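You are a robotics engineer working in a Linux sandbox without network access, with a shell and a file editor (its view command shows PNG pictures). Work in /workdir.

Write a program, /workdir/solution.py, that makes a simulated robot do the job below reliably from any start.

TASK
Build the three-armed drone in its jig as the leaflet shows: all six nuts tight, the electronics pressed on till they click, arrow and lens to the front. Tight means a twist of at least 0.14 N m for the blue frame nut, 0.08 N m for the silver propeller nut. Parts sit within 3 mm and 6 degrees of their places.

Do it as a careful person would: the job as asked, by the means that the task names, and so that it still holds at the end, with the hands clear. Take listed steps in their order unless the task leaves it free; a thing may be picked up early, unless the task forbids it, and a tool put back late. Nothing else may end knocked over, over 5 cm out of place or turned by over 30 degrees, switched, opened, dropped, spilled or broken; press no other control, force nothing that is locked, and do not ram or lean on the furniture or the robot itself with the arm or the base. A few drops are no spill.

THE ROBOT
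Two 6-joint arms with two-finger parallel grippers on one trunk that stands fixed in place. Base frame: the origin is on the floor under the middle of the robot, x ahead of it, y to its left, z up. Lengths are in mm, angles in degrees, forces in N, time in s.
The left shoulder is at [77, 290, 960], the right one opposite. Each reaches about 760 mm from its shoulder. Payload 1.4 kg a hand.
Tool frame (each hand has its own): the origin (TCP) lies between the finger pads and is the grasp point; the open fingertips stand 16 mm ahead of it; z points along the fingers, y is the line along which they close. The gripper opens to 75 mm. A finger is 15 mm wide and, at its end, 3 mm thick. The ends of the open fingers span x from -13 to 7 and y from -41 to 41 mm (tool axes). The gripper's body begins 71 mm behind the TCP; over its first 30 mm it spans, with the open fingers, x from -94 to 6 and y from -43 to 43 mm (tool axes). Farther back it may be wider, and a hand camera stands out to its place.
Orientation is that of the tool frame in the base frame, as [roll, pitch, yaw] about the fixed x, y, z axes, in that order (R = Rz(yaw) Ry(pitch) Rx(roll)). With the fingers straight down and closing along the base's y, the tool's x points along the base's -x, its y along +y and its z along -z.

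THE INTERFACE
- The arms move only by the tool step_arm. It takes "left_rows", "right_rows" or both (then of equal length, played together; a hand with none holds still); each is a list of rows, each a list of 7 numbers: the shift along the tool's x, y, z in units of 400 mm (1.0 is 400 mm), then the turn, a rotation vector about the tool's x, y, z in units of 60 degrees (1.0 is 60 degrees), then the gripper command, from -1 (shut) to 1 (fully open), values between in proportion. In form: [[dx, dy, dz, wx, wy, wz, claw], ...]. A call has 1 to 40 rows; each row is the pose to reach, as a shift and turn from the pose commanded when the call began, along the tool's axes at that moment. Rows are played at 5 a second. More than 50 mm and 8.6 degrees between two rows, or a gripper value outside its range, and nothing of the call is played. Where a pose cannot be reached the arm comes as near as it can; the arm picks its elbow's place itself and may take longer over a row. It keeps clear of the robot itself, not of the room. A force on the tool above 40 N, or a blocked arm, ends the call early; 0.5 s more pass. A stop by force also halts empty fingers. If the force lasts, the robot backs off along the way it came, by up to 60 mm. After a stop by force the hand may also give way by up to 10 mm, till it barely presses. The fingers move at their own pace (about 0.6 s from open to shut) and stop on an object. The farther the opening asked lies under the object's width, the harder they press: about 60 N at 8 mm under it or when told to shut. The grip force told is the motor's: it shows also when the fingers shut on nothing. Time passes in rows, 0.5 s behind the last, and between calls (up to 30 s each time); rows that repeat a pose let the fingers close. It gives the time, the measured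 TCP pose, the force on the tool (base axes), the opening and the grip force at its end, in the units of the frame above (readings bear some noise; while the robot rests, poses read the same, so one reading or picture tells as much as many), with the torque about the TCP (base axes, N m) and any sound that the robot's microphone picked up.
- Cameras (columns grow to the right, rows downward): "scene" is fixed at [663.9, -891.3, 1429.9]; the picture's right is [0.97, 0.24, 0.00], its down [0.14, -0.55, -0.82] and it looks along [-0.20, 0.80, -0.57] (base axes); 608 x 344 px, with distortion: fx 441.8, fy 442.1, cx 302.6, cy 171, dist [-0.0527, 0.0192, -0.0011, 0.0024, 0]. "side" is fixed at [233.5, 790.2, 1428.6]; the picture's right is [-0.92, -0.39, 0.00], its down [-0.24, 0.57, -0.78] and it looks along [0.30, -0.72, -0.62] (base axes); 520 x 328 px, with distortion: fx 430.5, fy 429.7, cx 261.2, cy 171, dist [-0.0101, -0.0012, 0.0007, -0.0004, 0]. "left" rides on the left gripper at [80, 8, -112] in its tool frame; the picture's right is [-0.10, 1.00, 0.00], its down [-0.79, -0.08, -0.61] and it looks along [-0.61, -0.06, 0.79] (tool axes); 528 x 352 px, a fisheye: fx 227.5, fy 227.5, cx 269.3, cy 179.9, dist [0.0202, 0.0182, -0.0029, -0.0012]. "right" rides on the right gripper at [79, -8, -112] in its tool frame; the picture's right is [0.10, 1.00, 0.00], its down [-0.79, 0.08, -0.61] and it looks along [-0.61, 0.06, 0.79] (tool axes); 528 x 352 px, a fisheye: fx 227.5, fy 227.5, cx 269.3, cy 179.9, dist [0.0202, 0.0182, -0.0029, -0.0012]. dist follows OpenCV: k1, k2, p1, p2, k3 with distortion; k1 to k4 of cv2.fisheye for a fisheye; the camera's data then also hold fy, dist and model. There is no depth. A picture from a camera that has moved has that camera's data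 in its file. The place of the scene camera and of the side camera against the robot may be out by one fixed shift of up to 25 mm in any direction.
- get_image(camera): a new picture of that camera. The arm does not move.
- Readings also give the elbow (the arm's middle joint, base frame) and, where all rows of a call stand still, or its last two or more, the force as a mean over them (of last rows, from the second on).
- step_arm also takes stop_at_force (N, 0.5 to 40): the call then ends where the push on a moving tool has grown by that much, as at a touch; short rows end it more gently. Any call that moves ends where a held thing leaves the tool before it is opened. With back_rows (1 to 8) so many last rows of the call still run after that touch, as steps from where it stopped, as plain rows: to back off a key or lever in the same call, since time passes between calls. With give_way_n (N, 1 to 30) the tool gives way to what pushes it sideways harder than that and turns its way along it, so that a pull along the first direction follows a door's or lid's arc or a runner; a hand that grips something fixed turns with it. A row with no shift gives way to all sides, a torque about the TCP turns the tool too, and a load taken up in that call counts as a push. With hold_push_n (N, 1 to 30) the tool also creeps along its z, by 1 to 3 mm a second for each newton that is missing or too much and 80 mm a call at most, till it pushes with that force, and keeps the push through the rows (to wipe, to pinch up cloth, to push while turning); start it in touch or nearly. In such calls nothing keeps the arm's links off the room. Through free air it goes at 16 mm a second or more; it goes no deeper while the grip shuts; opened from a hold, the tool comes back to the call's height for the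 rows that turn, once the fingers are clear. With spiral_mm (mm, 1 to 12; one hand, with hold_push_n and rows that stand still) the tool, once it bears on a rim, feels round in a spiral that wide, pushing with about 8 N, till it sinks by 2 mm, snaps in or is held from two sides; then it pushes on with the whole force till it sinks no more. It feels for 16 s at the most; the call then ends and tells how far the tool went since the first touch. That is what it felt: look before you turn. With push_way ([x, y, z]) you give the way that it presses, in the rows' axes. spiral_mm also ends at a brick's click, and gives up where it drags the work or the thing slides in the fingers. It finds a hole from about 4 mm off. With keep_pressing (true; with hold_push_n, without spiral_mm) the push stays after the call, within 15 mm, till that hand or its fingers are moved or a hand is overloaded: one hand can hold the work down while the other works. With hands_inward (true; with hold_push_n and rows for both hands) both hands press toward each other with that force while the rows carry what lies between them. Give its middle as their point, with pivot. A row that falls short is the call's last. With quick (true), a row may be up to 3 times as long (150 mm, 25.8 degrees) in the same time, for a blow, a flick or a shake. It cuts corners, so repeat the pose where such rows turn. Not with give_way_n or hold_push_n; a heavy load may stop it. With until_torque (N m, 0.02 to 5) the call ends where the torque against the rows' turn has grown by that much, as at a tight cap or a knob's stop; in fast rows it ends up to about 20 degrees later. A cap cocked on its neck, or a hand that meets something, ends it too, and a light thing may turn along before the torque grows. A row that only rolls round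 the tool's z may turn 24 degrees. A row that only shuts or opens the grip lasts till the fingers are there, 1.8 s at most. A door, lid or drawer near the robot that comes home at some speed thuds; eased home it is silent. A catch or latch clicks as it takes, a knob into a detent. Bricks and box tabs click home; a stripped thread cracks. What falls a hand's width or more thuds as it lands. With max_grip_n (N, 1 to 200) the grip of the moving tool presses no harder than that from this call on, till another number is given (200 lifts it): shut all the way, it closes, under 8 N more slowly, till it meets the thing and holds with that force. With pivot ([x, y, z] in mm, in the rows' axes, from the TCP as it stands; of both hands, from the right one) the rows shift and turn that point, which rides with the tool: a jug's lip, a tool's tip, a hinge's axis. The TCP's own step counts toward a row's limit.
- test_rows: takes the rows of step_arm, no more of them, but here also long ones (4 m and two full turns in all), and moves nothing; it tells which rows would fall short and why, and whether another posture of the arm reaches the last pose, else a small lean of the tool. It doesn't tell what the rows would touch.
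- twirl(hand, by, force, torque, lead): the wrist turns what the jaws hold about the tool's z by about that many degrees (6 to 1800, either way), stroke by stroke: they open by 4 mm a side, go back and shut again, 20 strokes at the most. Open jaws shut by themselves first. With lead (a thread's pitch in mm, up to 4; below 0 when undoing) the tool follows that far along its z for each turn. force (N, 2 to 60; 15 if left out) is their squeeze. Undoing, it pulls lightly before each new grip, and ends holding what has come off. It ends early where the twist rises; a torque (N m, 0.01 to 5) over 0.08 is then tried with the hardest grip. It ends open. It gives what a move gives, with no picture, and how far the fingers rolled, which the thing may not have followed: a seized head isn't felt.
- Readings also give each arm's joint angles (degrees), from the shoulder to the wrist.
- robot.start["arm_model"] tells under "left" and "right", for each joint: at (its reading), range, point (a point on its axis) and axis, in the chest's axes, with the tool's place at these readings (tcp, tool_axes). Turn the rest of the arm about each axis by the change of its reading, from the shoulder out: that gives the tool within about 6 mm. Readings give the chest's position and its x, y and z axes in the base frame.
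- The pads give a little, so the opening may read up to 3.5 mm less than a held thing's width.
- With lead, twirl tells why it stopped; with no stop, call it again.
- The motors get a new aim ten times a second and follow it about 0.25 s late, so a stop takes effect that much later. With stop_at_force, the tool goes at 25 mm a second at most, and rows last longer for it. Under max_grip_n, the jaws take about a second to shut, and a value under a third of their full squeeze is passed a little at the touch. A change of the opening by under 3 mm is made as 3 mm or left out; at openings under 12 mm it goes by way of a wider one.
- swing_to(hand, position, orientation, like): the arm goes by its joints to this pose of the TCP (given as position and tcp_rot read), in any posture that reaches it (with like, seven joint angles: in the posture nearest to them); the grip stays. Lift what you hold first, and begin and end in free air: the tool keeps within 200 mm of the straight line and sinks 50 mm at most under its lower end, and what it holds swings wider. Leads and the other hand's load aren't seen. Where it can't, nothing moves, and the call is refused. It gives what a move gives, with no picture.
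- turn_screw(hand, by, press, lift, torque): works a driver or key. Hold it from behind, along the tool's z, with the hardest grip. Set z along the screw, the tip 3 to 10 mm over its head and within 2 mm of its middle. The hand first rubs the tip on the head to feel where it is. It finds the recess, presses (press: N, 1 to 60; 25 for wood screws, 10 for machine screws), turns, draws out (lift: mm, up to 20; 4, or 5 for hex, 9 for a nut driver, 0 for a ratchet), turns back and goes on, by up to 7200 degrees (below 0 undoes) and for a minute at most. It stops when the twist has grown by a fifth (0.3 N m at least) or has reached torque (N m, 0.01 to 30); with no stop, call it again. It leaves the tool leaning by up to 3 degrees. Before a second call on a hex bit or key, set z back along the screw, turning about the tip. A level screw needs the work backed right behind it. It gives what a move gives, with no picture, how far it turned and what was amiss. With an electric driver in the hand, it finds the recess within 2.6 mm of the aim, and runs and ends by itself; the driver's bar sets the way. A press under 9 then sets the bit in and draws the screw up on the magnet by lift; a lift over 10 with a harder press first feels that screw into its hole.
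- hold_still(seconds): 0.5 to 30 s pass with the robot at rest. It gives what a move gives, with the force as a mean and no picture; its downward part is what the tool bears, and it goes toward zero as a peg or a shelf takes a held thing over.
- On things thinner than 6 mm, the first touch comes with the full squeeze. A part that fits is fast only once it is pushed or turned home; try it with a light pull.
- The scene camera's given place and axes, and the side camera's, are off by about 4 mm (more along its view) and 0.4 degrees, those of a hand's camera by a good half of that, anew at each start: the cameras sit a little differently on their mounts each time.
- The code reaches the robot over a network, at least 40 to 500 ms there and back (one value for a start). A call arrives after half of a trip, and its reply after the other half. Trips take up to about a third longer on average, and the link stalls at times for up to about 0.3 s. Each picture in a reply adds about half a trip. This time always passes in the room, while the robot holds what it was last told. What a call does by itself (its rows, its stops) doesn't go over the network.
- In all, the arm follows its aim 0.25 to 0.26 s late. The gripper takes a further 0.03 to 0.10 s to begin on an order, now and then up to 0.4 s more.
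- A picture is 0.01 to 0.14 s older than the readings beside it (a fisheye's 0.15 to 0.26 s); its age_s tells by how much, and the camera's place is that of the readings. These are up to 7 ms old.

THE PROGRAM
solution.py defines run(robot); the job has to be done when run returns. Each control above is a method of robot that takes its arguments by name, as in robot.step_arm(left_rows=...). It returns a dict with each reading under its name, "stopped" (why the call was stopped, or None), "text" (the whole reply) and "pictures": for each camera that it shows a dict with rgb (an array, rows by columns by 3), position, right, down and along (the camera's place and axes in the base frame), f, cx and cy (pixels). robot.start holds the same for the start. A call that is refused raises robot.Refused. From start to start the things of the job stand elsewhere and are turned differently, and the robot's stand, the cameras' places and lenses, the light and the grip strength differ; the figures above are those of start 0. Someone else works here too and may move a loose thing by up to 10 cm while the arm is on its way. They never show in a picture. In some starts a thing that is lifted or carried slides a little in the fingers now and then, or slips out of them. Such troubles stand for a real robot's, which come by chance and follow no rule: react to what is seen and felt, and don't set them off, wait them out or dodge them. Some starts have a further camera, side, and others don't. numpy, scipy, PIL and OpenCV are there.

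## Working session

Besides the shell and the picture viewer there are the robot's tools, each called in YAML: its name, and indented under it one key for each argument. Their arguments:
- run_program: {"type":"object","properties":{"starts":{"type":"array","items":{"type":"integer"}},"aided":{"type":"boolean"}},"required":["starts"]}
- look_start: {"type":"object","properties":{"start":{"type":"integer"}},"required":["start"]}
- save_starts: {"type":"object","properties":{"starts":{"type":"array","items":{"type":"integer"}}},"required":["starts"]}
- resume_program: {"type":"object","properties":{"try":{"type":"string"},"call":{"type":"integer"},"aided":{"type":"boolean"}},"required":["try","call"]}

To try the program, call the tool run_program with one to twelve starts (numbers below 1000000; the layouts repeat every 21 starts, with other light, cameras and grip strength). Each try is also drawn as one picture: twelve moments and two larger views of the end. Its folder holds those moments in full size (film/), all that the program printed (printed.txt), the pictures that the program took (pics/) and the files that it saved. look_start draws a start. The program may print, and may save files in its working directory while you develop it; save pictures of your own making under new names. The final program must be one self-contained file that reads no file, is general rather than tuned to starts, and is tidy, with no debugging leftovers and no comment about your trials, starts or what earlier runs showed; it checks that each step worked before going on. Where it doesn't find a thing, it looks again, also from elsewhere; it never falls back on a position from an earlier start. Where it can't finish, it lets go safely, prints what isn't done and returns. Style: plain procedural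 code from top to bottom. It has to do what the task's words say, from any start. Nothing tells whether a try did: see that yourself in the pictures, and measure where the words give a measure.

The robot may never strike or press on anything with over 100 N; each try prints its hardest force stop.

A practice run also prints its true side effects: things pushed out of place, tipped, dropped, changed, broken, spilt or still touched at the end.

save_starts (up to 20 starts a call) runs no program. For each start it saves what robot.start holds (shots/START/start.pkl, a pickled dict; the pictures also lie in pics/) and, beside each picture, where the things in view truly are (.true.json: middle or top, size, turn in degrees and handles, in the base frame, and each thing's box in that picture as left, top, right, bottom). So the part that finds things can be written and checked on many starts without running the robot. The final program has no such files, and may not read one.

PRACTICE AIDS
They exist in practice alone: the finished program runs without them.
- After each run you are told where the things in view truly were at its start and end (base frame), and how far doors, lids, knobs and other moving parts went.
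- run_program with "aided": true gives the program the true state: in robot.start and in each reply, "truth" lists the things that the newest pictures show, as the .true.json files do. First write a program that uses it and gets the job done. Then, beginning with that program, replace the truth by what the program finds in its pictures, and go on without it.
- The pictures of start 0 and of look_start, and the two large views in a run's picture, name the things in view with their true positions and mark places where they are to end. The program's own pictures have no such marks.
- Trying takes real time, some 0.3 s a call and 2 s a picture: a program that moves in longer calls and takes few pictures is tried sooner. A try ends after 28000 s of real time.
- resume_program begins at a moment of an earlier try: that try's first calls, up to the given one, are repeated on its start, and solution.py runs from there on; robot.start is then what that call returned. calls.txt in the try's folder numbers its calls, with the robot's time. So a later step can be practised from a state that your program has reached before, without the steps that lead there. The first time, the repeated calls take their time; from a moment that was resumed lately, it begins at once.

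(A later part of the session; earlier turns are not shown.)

```bash
cd /workdir && cat dev/pv.py; awk '{print substr($0,1,170)}' runs/058_start204/calls.txt | awk 'NR>=600 && NR<=720' | grep -v get_image
```

```text
# usage: pv.py run firstcall lastcall [crop]  -> /tmp/pv.png : the program's pictures between two calls
import sys,glob,re,cv2,numpy as np
run='/workdir/runs/'+sys.argv[1]; a,b=int(sys.argv[2]),int(sys.argv[3]); crop=len(sys.argv)>4
calls=[int(re.match(r'\s*(\d+)',l).group(1)) for l in open(run+'/calls.txt') if 'get_image' in l]
pics=sorted(glob.glob(run+'/pics/*.png'),key=lambda p:int(re.match(r'\d+',p.split('/')[-1]).group()))
pics=pics[len(pics)-len(calls):] if len(pics)>=len(calls) else pics; calls=calls[len(calls)-len(pics):]
ims=[]
for c,p in zip(calls,pics):
    if a<=c<=b:
        im=cv2.imread(p)
        if crop: im=cv2.resize(im[100:270,170:370],None,fx=2,fy=2,interpolation=cv2.INTER_CUBIC)
        cv2.putText(im,str(c),(3,16),0,0.6,(0,255,255),2); ims.append(im)
if len(ims)>12: ims=[ims[int(i)] for i in np.linspace(0,len(ims)-1,12)]
cols=4 if crop else 3; H=max(i.shape[0] for i in ims);W=max(i.shape[1] for i in ims); cols=min(cols,len(ims))
out=np.zeros(((len(ims)+cols-1)//cols*H,cols*W,3),np.uint8)
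for k,i in enumerate(ims): out[k//cols*H:k//cols*H+i.shape[0],k%cols*W:k%cols*W+i.shape[1]]=i
cv2.imwrite('/tmp/pv.png',out); print(len(ims))
600 1372.7 s step_arm
602 1374.7 s step_arm
603 1376.4 s step_arm
605 1380.8 s step_arm
606 1385.8 s step_arm
607 1388.6 s step_arm
610 1394.1 s step_arm
611 1396.6 s step_arm
612 1399.1 s step_arm
615 1403.4 s step_arm
616 1407.5 s step_arm
617 1412.7 s step_arm
618 1415.6 s step_arm
619 1417.1 s step_arm
620 1419.2 s step_arm
621 1422.2 s step_arm
623 1426.2 s step_arm
625 1429.4 s step_arm
627 1433.0 s step_arm
629 1436.1 s step_arm
631 1437.7 s step_arm
632 1439.3 s step_arm
634 1443.7 s step_arm
635 1448.4 s step_arm
636 1451.5 s step_arm
639 1455.4 s step_arm
640 1459.5 s step_arm
641 1463.4 s step_arm
642 1466.3 s step_arm
643 1468.4 s step_arm
644 1470.5 s step_arm
645 1473.6 s step_arm
647 1477.5 s step_arm
649 1480.7 s step_arm
651 1484.3 s step_arm
653 1487.4 s step_arm
655 1488.9 s step_arm
656 1490.6 s step_arm
658 1495.0 s step_arm
659 1499.7 s step_arm
660 1502.6 s step_arm
663 1506.5 s step_arm
664 1510.6 s step_arm
665 1514.5 s step_arm
666 1517.5 s step_arm
667 1519.1 s step_arm
668 1521.2 s step_arm
669 1524.5 s step_arm
671 1528.3 s step_arm
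673 1531.5 s step_arm
675 1535.1 s step_arm
677 1538.2 s step_arm
679 1539.8 s step_arm
680 1541.5 s step_arm
682 1545.9 s step_arm
683 1550.7 s step_arm
684 1553.5 s step_arm
687 1557.4 s step_arm
688 1561.5 s step_arm
689 1565.4 s step_arm
690 1568.3 s step_arm
691 1570.0 s step_arm
692 1572.1 s step_arm
693 1575.4 s step_arm
695 1579.2 s step_arm
697 1582.4 s step_arm
699 1586.0 s step_arm
701 1589.1 s step_arm
703 1591.1 s step_arm
704 1592.8 s step_arm
706 1597.2 s step_arm
707 1601.9 s step_arm
708 1604.8 s step_arm
711 1609.0 s step_arm
712 1613.1 s step_arm
713 1617.0 s step_arm
714 1619.9 s step_arm
715 1621.6 s step_arm
716 1623.7 s step_arm
717 1626.8 s step_arm
719 1630.6 s step_arm
```

```bash
cd /workdir && python dev/pv.py 058_start204 720 790 && cp /tmp/pv.png /tmp/a204.png && python dev/pv.py 058_start204 790 850 && cp /tmp/pv.png /tmp/b204.png; sed -n 720,860p runs/058_start204/calls.txt | awk '{printf "%s:%s:%s ", $1,$2,substr($4,1,1)}'; echo; python dev/pv.py 058_start200 300 420 && cp /tmp/pv.png /tmp/a200.png; python dev/pv.py 058_start206 30 130 && cp /tmp/pv.png /tmp/a206.png; cat src/j_survey.py src/g_finding.py
```

```text
12
12
720:1630.8:g 721:1633.8:s 722:1634.0:g 723:1637.4:s 724:1637.6:g 725:1640.6:s 726:1640.8:g 727:1642.2:s 728:1643.8:s 729:1644.0:g 730:1648.0:s 731:1652.8:s 732:1655.7:s 733:1655.9:g 734:1656.1:g 735:1659.5:s 736:1663.6:s 737:1667.5:s 738:1670.4:s 739:1672.1:s 740:1674.2:s 741:1677.5:s 742:1677.6:g 743:1681.3:s 744:1681.5:g 745:1684.5:s 746:1684.6:g 747:1688.0:s 748:1688.2:g 749:1691.3:s 750:1691.4:g 751:1692.8:s 752:1694.5:s 753:1694.8:g 754:1698.8:s 755:1703.5:s 756:1706.4:s 757:1706.5:g 758:1706.8:g 759:1710.3:s 760:1714.4:s 761:1718.5:s 762:1721.4:s 763:1723.1:s 764:1725.2:s 765:1728.4:s 766:1728.6:g 767:1732.4:s 768:1732.6:g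 769:1735.6:s 770:1735.8:g 771:1739.2:s 772:1739.3:g 773:1742.3:s 774:1742.5:g 775:1744.3:s 776:1746.0:s 777:1746.2:g 778:1750.2:s 779:1755.1:s 780:1758.0:s 781:1758.2:g 782:1758.4:g 783:1761.9:s 784:1766.0:s 785:1770.0:s 786:1772.8:s 787:1774.5:s 788:1776.6:s 789:1779.9:s 790:1780.0:g 791:1783.8:s 792:1784.0:g 793:1787.0:s 794:1787.2:g 795:1790.6:s 796:1790.7:g 797:1793.7:s 798:1793.9:g 799:1795.3:s 800:1797.0:s 801:1797.1:g 802:1801.2:s 803:1805.9:s 804:1808.7:s 805:1808.9:g 806:1809.2:g 807:1812.7:s 808:1816.9:s 809:1820.8:s 810:1823.7:s 811:1825.3:s 812:1827.4:s 813:1830.7:s 814:1830.9:g 815:1834.8:s 816:1835.0:g 817:1838.0:s 818:1838.2:g 819:1841.6:s 820:1841.7:g 821:1844.7:s 822:1844.9:g 823:1846.3:s 824:1848.0:s 825:1848.1:g 826:1852.2:s 827:1856.9:s 828:1859.8:s 829:1860.0:g 830:1860.2:g 831:1863.9:s 832:1868.0:s 833:1872.1:s 834:1875.0:s 835:1876.9:s 836:1878.9:s 837:1882.2:s 838:1882.4:g 839:1886.2:s 840:1886.4:g 841:1889.4:s 842:1889.5:g 843:1892.9:s 844:1893.1:g 845:1896.1:s 846:1896.2:g 847:1898.1:s 848:1899.8:s 849:1900.0:g 850:1904.0:s 851:1908.8:s 852:1911.7:s 853:1911.8:g 854:1912.1:g 855:1915.6:s 856:1919.8:s 857:1924.0:s 858:1926.9:s 859:1928.5:s 860:1930.6:s 
12
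12

# ---------------------------------------------------------------- looking round

def begin(robot):
    """The job's record: the hands, the model of their errors, and the parts found so far."""
    job = dict(robot=robot, left={}, right={}, jig=None, parts=[], lost=[], gone=[], in_vain=[], to_come=[],
               target=None, clicks=0, popped=False, unheard=0, drags=0, rolls=0, rolls_due=0, roll_axis=UP,
               troubles=(Setback, robot.Refused, ValueError, IndexError),
               model=np.r_[0, 0, 0, ERRORS, ERRORS], doubt=np.diag(np.r_[0, 0, 0, ERRORS_SPREAD, ERRORS_SPREAD] ** 2))
    take_readings(job, robot.start)
    for hand in HANDS:
        picture = robot.start["pictures"][hand]
        job[hand].update(aim=job[hand]["read"], opening=75.0, held=None, mount=find_mount(job, hand, picture), lens=make_view(picture))
        level = tool_at(SHOULDER[hand] + [390, 0, -110])
        learn(job, lambda model: (level, true_pose(job, hand, level, model)), np.diag([2, 2, 1, 1e4, 1e4, 1e4]))
    return job


def look_at(job, hand, point, distance=270, twist=0, pitch=-5):
    """Takes a hand to where its camera shows a point clear of the fingers, about as asked, and takes a picture."""
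    asked = [(d, slant, t, p) for d in range(distance, 560, 25) for slant in (10, 18, 25) for t in (twist, twist / 2, 0)
             for p in range(-20, 46, 5)]
    asked.sort(key=lambda a: (a[0] - distance) / 4 + abs(a[1] - 14) + abs(a[2] - twist) + abs(a[3] - pitch))
    for d, slant, t, p in asked:
        at = tool_at(point, bearing(hand, point) + t, p) @ pose(
            [d * np.sin(np.radians(slant)) - 80, 0, 112 - d * np.cos(np.radians(slant))])
        if at[2, 3] > MAT_TOP + 115 and ease(hand, at) > 10:
            break
    park(job, other(hand))
    travel(job, hand, at, 75)
    return snap(job, hand)


def set_jig(job, at):
    seat = dict(base=dict(at=at), place=(0, 0, 0), yaw=0)
    job.update(jig=at, parts=[dict(kind="lower plate", state="fitted", at=at, seat=seat, play=[1.5, 1.5, 0.3, 0.6, 0.6, 1.2])])


def spot_jig(job, point):
    """Looks at a point; tells the jig's likeliest pose in that picture and the share of its edges found there."""
    stand = merged([(SHAPES["jig"], np.eye(4)), (SHAPES["lower plate"], np.eye(4))])
    view, best = look_at(job, nearer_hand(point), [*point, MAT_TOP], 320), (0, None)
    mask_out(view, view["near"])
    for _, at in search([view], stand, np.eye(4), pose([*point, MAT_TOP + 1]), (250, 250), range(0, 360, 8), 2):
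        for turn in (0, 180):
            at = at @ pose(turn=[0, 0, turn])
            share = fit([view], stand, slide(view, stand, at, 36, rolls=(-5, -2.5, 0, 2.5, 5)), [12, 12, 12, 5, 5, 5],
                        reaches=(8, 6, 4, 3, 2, 1.5), pivot=view["tool"][:3, 3], prior=at)[1]
            say("jig?", share, at[:3, 3], heading(at))  #DBG
            best = (share, at) if share > best[0] else best
    return best


def find_jig(job):
    """Looks for the jig from several places. Tells whether it was found."""
    for point in ([450, 60], [450, -60], [430, 300], [430, -300], [600, 150], [600, -150], [280, 100], [280, -100]):
        share, at = spot_jig(job, point)
        if share > 0.6 and np.linalg.norm(at[:2, 3] - point) > 100:
            share, at = spot_jig(job, at[:2, 3])
        if share > 0.7:
            job["model"][:3], job["doubt"][:3, :3] = (*at[:2, 3], heading(at)), np.diag([30, 30, 8]) ** 2
            set_jig(job, at)
            return True
    return False


def survey(job, spots=((-70, 170), (-330, -165, 0, 165, 330)), **more):
    """Pictures of the whole mat and its surroundings."""
    points = [carry(job["jig"], [x, y, 0]) for k, y in enumerate(spots[1]) for x in spots[0][::(-1) ** k]]
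    views = []
    for hand in HANDS:
        for point in points:
            if nearer_hand(point) == hand:
                views.append(look_at(job, hand, point, **more))
                sight(job, views[-1:])
    return views


def calibrate(job):
    """Learns the jig's place and the arms' errors from pictures of the jig, taken in different postures."""
    views = []
    for hand in HANDS:
        for k, (distance, twist, pitch) in enumerate(((270, 0, 0), (240, 75, -5), (240, -75, -5), (240, 0, 40))):
            views.append(look_at(job, hand, carry(job["jig"], [20, 0, 0]), distance, twist, pitch))
            sight(job, views[-1:], wide=k < 3)
            set_jig(job, jig_pose(job["model"]))
    job["doubt"][:3], job["doubt"][:, :3] = 0, 0
    for view in views:
        if view["seen"] is not None:
            place_view(job, view, job["jig"] @ view["seen"])
    return [view for view in views if view["seen"] is not None]


def table_area(job):
    return job["jig"] @ pose([52, 0, -1]), (240, 430)


def look_round(job):
    """Finds the jig, and the parts that show from above. Tells whether the jig was found."""
    for _ in range(3):
        try:
            if find_jig(job):
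                find_parts(job, calibrate(job) + survey(job), *table_area(job))
                return True
        except job["troubles"] as reason:
            print(f"Setback: {reason}.")
            say("SETBACK", reason, __import__("traceback").format_exc())  #DBG
    return False


def look_for(job, point, **more):
    """Looks for the missing parts round a point, from one place and, while they are missing or doubtful, from others."""
    views, known = [], {id(part): part for part in job["parts"]}
    for twist in (0, 50, -50):
        job["parts"] = [part for part in job["parts"] if id(part) in known or not doubtful(part)]
        if any(missing(job, kind) for kind in KIT):
            views.append(look_at(job, nearer_hand(point), [*point[:2], MAT_TOP], twist=twist, **more))
            sight(job, views[-1:])
            strike_gone(job, views[-1])
            find_parts(job, views, pose([*point[:2], MAT_TOP]), (160, 160))


def look_again(job, wanted):
    """Looks for lost parts where they were last and then, as long as one is wanted, everywhere."""
    for _ in range(12):
        if job["lost"]:
            look_for(job, job["lost"].pop(), distance=240)
    for spots, twist in ((((-70, 170), (-330, -165, 0, 165, 330)), 30), (((-120, 40, 200), (-370, -220, -70, 70, 220, 370)), -30)):
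        if wanted():
            find_parts(job, survey(job, spots, distance=230, twist=twist), *table_area(job))


def loose(job, kind):
    return [part for part in job["parts"] if upright(part["kind"]) == kind and part["state"] == "loose"]

# ---------------------------------------------------------------- finding things by their colours

# Ranges of hue, saturation and value.
COLOURS = {"wood": (32, 47, 0.17, 0.5, 115, 999), "blue": (208, 229, 0.38, 1, 75, 999), "navy": (231, 255, 0.3, 1, 35, 999),
           "purple": (256, 290, 0.3, 1, 60, 999), "red": (-12, 12, 0.42, 1, 60, 999), "orange": (13, 29, 0.6, 1, 130, 999),
           "yellow": (43, 58, 0.52, 1, 85, 999), "green": (100, 165, 0.3, 1, 40, 999), "white": (-20, 340, 0, 0.15, 178, 999),
           "dark": (-20, 340, 0, 0.4, 0, 90), "metal": (-20, 340, 0, 0.27, 75, 205)}
CELL = 2.0


def has_colour(rgb, name):
    hue, saturation, value = np.moveaxis(cv2.cvtColor(np.float32(rgb), cv2.COLOR_RGB2HSV), -1, 0)
    a, b, c, d, e, f = COLOURS[name]
    return ((hue - a) % 360 <= b - a) & (c <= saturation) & (saturation <= d) & (e <= value) & (value <= f)


def colour_mask(view, name):
    """The pixels of a colour; metal is told from the mat by being a little warmer than its surroundings."""
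    if name not in view:
        rgb = cv2.GaussianBlur(view["rgb"], (0, 0), 1.0 if name == "metal" else 0.6)
        view[name] = has_colour(rgb, name)
        if name == "metal":
            warmth = tint_image(view, True)[..., 2]
            view[name] &= warmth > np.clip(cv2.medianBlur(np.uint8(warmth + 50), 45), 35, 60) - 34.0
            view[name] &= cv2.dilate(warmth, np.ones((3, 3))) < 75
    return np.float32(view[name])


def level_grid(half):
    return np.pad(np.moveaxis(np.mgrid[-half[0]:half[0] + 0.1:CELL, -half[1]:half[1] + 0.1:CELL], 0, -1), ((0, 0), (0, 0), (0, 1)))


def top_view(form, rest):
    """A resting shape as seen from above: for its main colours their name, height and cells, and all of its cells."""
    floor = level_grid([CELL * (np.linalg.norm(carry(rest, form["a"])[:, :2], axis=1).max() // CELL + 5)] * 2)
    far, body, part = (m.reshape(floor.shape[:2]) for m in cast([(form, rest)], 1e5 * UP, unit(floor.reshape(-1, 3) - 1e5 * UP))[:3])
    layers = [(name, has_colour(form["colour"][part], name) & (body >= 0)) for name in COLOURS]
    layers = [(name, own) for name, own in layers if own.sum() > (0.9 if name == "metal" else 0.1) * (body >= 0).sum()]
    return [(name, np.median(1e5 - far[own]), np.float32(own)) for name, own in layers], np.float32(body >= 0)


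def colour_map(views, name, area, half):
    """How much the views show a colour at each cell of a level area around a pose."""
    cells, total, weights = carry(area, level_grid(half)), 0, 1e-4
    for view in views:
        to = view["at"][:3, 3] - cells[::3, ::3]
        sharp = (to[..., 2] / np.linalg.norm(to, axis=-1) ** 3 * view["f"][0] ** 2) ** 1.5
        both = cv2.warpAffine(np.float32(np.dstack([project(view, cells[::3, ::3]), sharp])), 3 * np.eye(2, 3), cells.shape[1::-1],
                              borderMode=cv2.BORDER_REPLICATE)
        weight = both[..., 2] * cv2.remap(view["free"], both[..., :2], None, cv2.INTER_LINEAR)
        total, weights = total + weight * sample(colour_mask(view, name), both[..., :2]), weights + weight
    return np.float32(total / weights)


def mask_out(view, known):
    """Takes the pixels that known things cover out of the view's free ones."""
    if "free" not in view:
        pixels = pixel_grid(view, 2)
        view.update(rays=unproject(view, pixels), free=np.float32(in_picture(view, pixel_grid(view, 1), 1)))
    high, wide = view["free"].shape
    clear = np.float32(cast(known, view["at"][:3, 3], view["rays"])[1] < 0).reshape((high + 1) // 2, -1)
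    view["free"] *= cv2.resize(cv2.erode(clear, np.ones((3, 3))), (wide, high), interpolation=cv2.INTER_NEAREST)


def search(views, form, rest, area, half, yaws, count):
    """The poses in an area at which a shape's colours match the views best, with their scores."""
    layers, whole = top_view(form, rest)
    maps = [colour_map(views, name, raised(area, height), half) for name, height, own in layers]
    ring = cv2.dilate(whole, np.ones((9, 9))) - cv2.dilate(whole, np.ones((3, 3)))
    best = turn = -np.ones_like(maps[0])
    for yaw in yaws:
        spin = cv2.getRotationMatrix2D((len(whole) // 2,) * 2, float(yaw), 1)
        patterns = [cv2.warpAffine(own / own.sum() - 0.8 * ring / ring.sum() - 0.3 * (whole - own) / whole.sum(), spin, own.shape)
                    for name, height, own in layers]
        scores = [cv2.filter2D(seen, -1, pattern, borderType=cv2.BORDER_CONSTANT) for seen, pattern in zip(maps, patterns)]
        score = (np.mean(scores, 0) + np.min(scores, 0)) / 2
        best, turn = np.maximum(score, best), np.where(score > best, yaw, turn)
    peaks = np.argwhere((best == cv2.dilate(best, np.ones((9, 9)))) & (best > 0.1) & (reach_to(carry(area, level_grid(half))) < 775))
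    peaks = sorted(map(tuple, peaks), key=lambda cell: -best[cell])[:count]
    return [(best[cell], area @ pose([*(np.array(cell) * CELL - half), 0], [0, 0, turn[cell]]) @ rest) for cell in peaks]


def fit_part(job, part, at, views, slack, span=0):
    """The share of a standing part's edges that the views show near a pose, and the pose at which they do."""
    form = SHAPES[part["kind"]]
    others = bodies(job, part, near=at[:3, 3]) + carried(job, views[-1]) + [(SHAPES["table"], job["jig"])]
    start = slide(views[-1], form, at, span, others) if span else at
    return fit(views, form, start, slack, others, (5, 3, 2, 1.5) if span else (3, 2, 1.5), carry(at, form["middle"].mean(0)), at)[::-1]


def refit(job, part, views, slack, span=0):
    """Corrects a standing part's pose from views. Tells what share of its edges is where it should be."""
    share, at = fit_part(job, part, part["at"], views, slack, span)
    if share > 0.3:
        part["at"] = at
    return share


def turned_round(job, part, view):
    """Tries a square part's other three headings on a near view, and takes one that fits better. Tells whether there was one."""
    trials = [fit_part(job, part, part["at"] @ pose(turn=yaw * UP), [view], [2, 2, 1, 1, 1, 4], 4) for yaw in (90, 180, 270)]
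    share, at = max(trials, key=lambda entry: entry[0])
    better = share > part["share"] + 0.04
    if better:
        part.update(at=at, share=share)
    return better


def best_views(views, form, at):
    """The three views that show a shape best, the best one last."""
    points = carry(at, form["middle"])

    def worth(view):
        to = view["at"][:3, 3] - points
        return np.mean(sample(view["free"], project(view, points)) * to[:, 2] / np.linalg.norm(to, axis=1) ** 3)
    ranked = sorted(views, key=worth)[-3:]
    return [view for view in ranked if worth(view) >= 0.3 * worth(ranked[-1])]


def in_view(job, part, view):
    """Whether other things leave most of a part's edges to be seen."""
    seen, whole = (len(outline(view, SHAPES[part["kind"]], part["at"], others)["edge"]) for others in (bodies(job, part), ()))
    return seen > 0.5 * whole


def strike_gone(job, view):
    """Forgets the loose parts whose places a view shows well, but without them. Tells whether there were any.

    This is done only once for a place, since the robot itself may hide it.
    """
    count = len(job["gone"])
    for part in job["parts"]:
        form, at = SHAPES[part["kind"]], part["at"]
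        shown = np.linalg.norm(gap(at, view["at"])[:3]) < 330 and in_picture(view, project(view, at[:3, 3]), 40)
        if part["state"] == "loose" and shown and all(np.linalg.norm(at[:3, 3] - place) > 8 for place in job["gone"]):
            seen, whole = outline(view, form, at, bodies(job, part)), outline(dict(view, near=[]), form, at)
            if len(seen["edge"]) > 0.7 * len(whole["edge"]):
                if fit_part(job, part, at, [view], [4, 4, 1.5, 1, 1, 5], 7)[0] < 0.22:
                    say("GONE", part["kind"], at[:3, 3])  #DBG
                    forget(job, part, at[:3, 3])
                    job["gone"].append(at[:3, 3])
    return len(job["gone"]) > count


def missing(job, kind):
    return KIT[kind] - sum(upright(part["kind"]) == kind for part in job["parts"])


def middle_of(kind, at):
    return carry(at, (SHAPES[kind]["a"].min(0) + SHAPES[kind]["a"].max(0)) / 2)


def confirm(job, kind, at, views):
    """The part near a pose, or turned on the spot, that fits the best views best, with the share of its edges found."""
    views, best = best_views(views, SHAPES[kind], at), dict(share=0)
    slack = {"plate": [4, 4, 6, 4, 4, 8], "propeller": [4, 4, 1.5, 2, 2, 8]}.get(kind, [4, 4, 0.7, 1, 1, 8])
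    pivot = middle_of(kind, at) if kind in LONG else at[:3, 3]
    for yaw in range(0, 360 // SYMMETRY.get(kind, 1), 180 if upright(kind) in LONG else 30):
        for height in (0, 6) if kind == "plate" else (0,):
            trials = [dict(kind=kind, state="loose", at=about(pivot, height * UP, yaw * UP) @ at) for view in views]
            share = np.mean([refit(job, part, [view], slack, 7) for part, view in zip(trials, views)])
            best = dict(trials[-1], share=share) if share > best["share"] else best
    return best


def candidates(job, kind, views, area, half):
    """The parts of a kind that the views seem to show, each with the score of its colours."""
    yaws = range(0, 360 // SYMMETRY.get(kind, 1), 8 if upright(kind) in LONG else 15)
    found = search(views, SHAPES[kind], np.eye(4), area, half, yaws, missing(job, upright(kind)) + (7 if kind == "propeller nut" else 2))
    found = [(score, confirm(job, kind, at, views)) for score, at in found if score > max(0.5 * found[0][0], 0.3 * (kind not in KIT))]
    return [(score, part) for score, part in found if part["share"] > 0.3]


def doubtful(part):
    return part["kind"] not in KIT or part["share"] < 0.7 - 0.1 * SHAPES[part["kind"]]["faint"]


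def misled(job, part):
    """How often a hand has come to such a part at this place and not found it."""
    return sum(p["kind"] == part["kind"] and np.linalg.norm(gap(p["at"], part["at"])[:3]) < 10 for p in job["in_vain"])


def find_parts(job, views, area, half):
    """Looks in the views for the parts whose place is not known; for tipped ones where upright ones fit badly."""
    for view in views:
        view.pop("free", None)
        mask_out(view, view["near"] + bodies(job) + carried(job, view))
    for kind in KIT:
        found = candidates(job, kind, views, area, half) if missing(job, kind) else []
        if sum(part["share"] > 0.78 and not misled(job, part) for score, part in found) < missing(job, kind):
            tipped = [entry for name in SHAPES if name.startswith(kind + ", tipped") for entry in candidates(job, name, views, area, half)]
            likeliest = sorted(tipped, key=lambda entry: -entry[0])[:KIT[kind]]
            found += tipped + [(score, confirm(job, kind, part["at"], views)) for score, part in likeliest]
        merits = [score + 3 * part["share"] + 0.25 * (part["kind"] == kind) - 0.5 * misled(job, part) for score, part in found]
        for score, part in (found[k] for k in np.argsort(merits)[::-1]):
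            if part["share"] > 0.3: say("     no", part["kind"], score, part["share"], part["at"][:3, 3], heading(part["at"]), lean(part["at"]))  #DBG
            alike = [middle_of(p["kind"], p["at"]) for p in job["parts"] if upright(p["kind"]) == kind]
            least = 0.725 - score / 2 + (0.175 if part["kind"] == kind else 0.3) * SHAPES[kind]["faint"]
            if missing(job, kind) and part["share"] > max(least, 0.3 if part["kind"] == kind else 0.45) \
                    and all(np.linalg.norm(middle - middle_of(part["kind"], part["at"])) > 14 for middle in alike):
                say("  found", part["kind"], score, part["share"], part["at"][:3, 3], heading(part["at"]), lean(part["at"]))  #DBG
                job["parts"].append(part)
                for view in views:
                    mask_out(view, [(SHAPES[part["kind"]], part["at"])])
```

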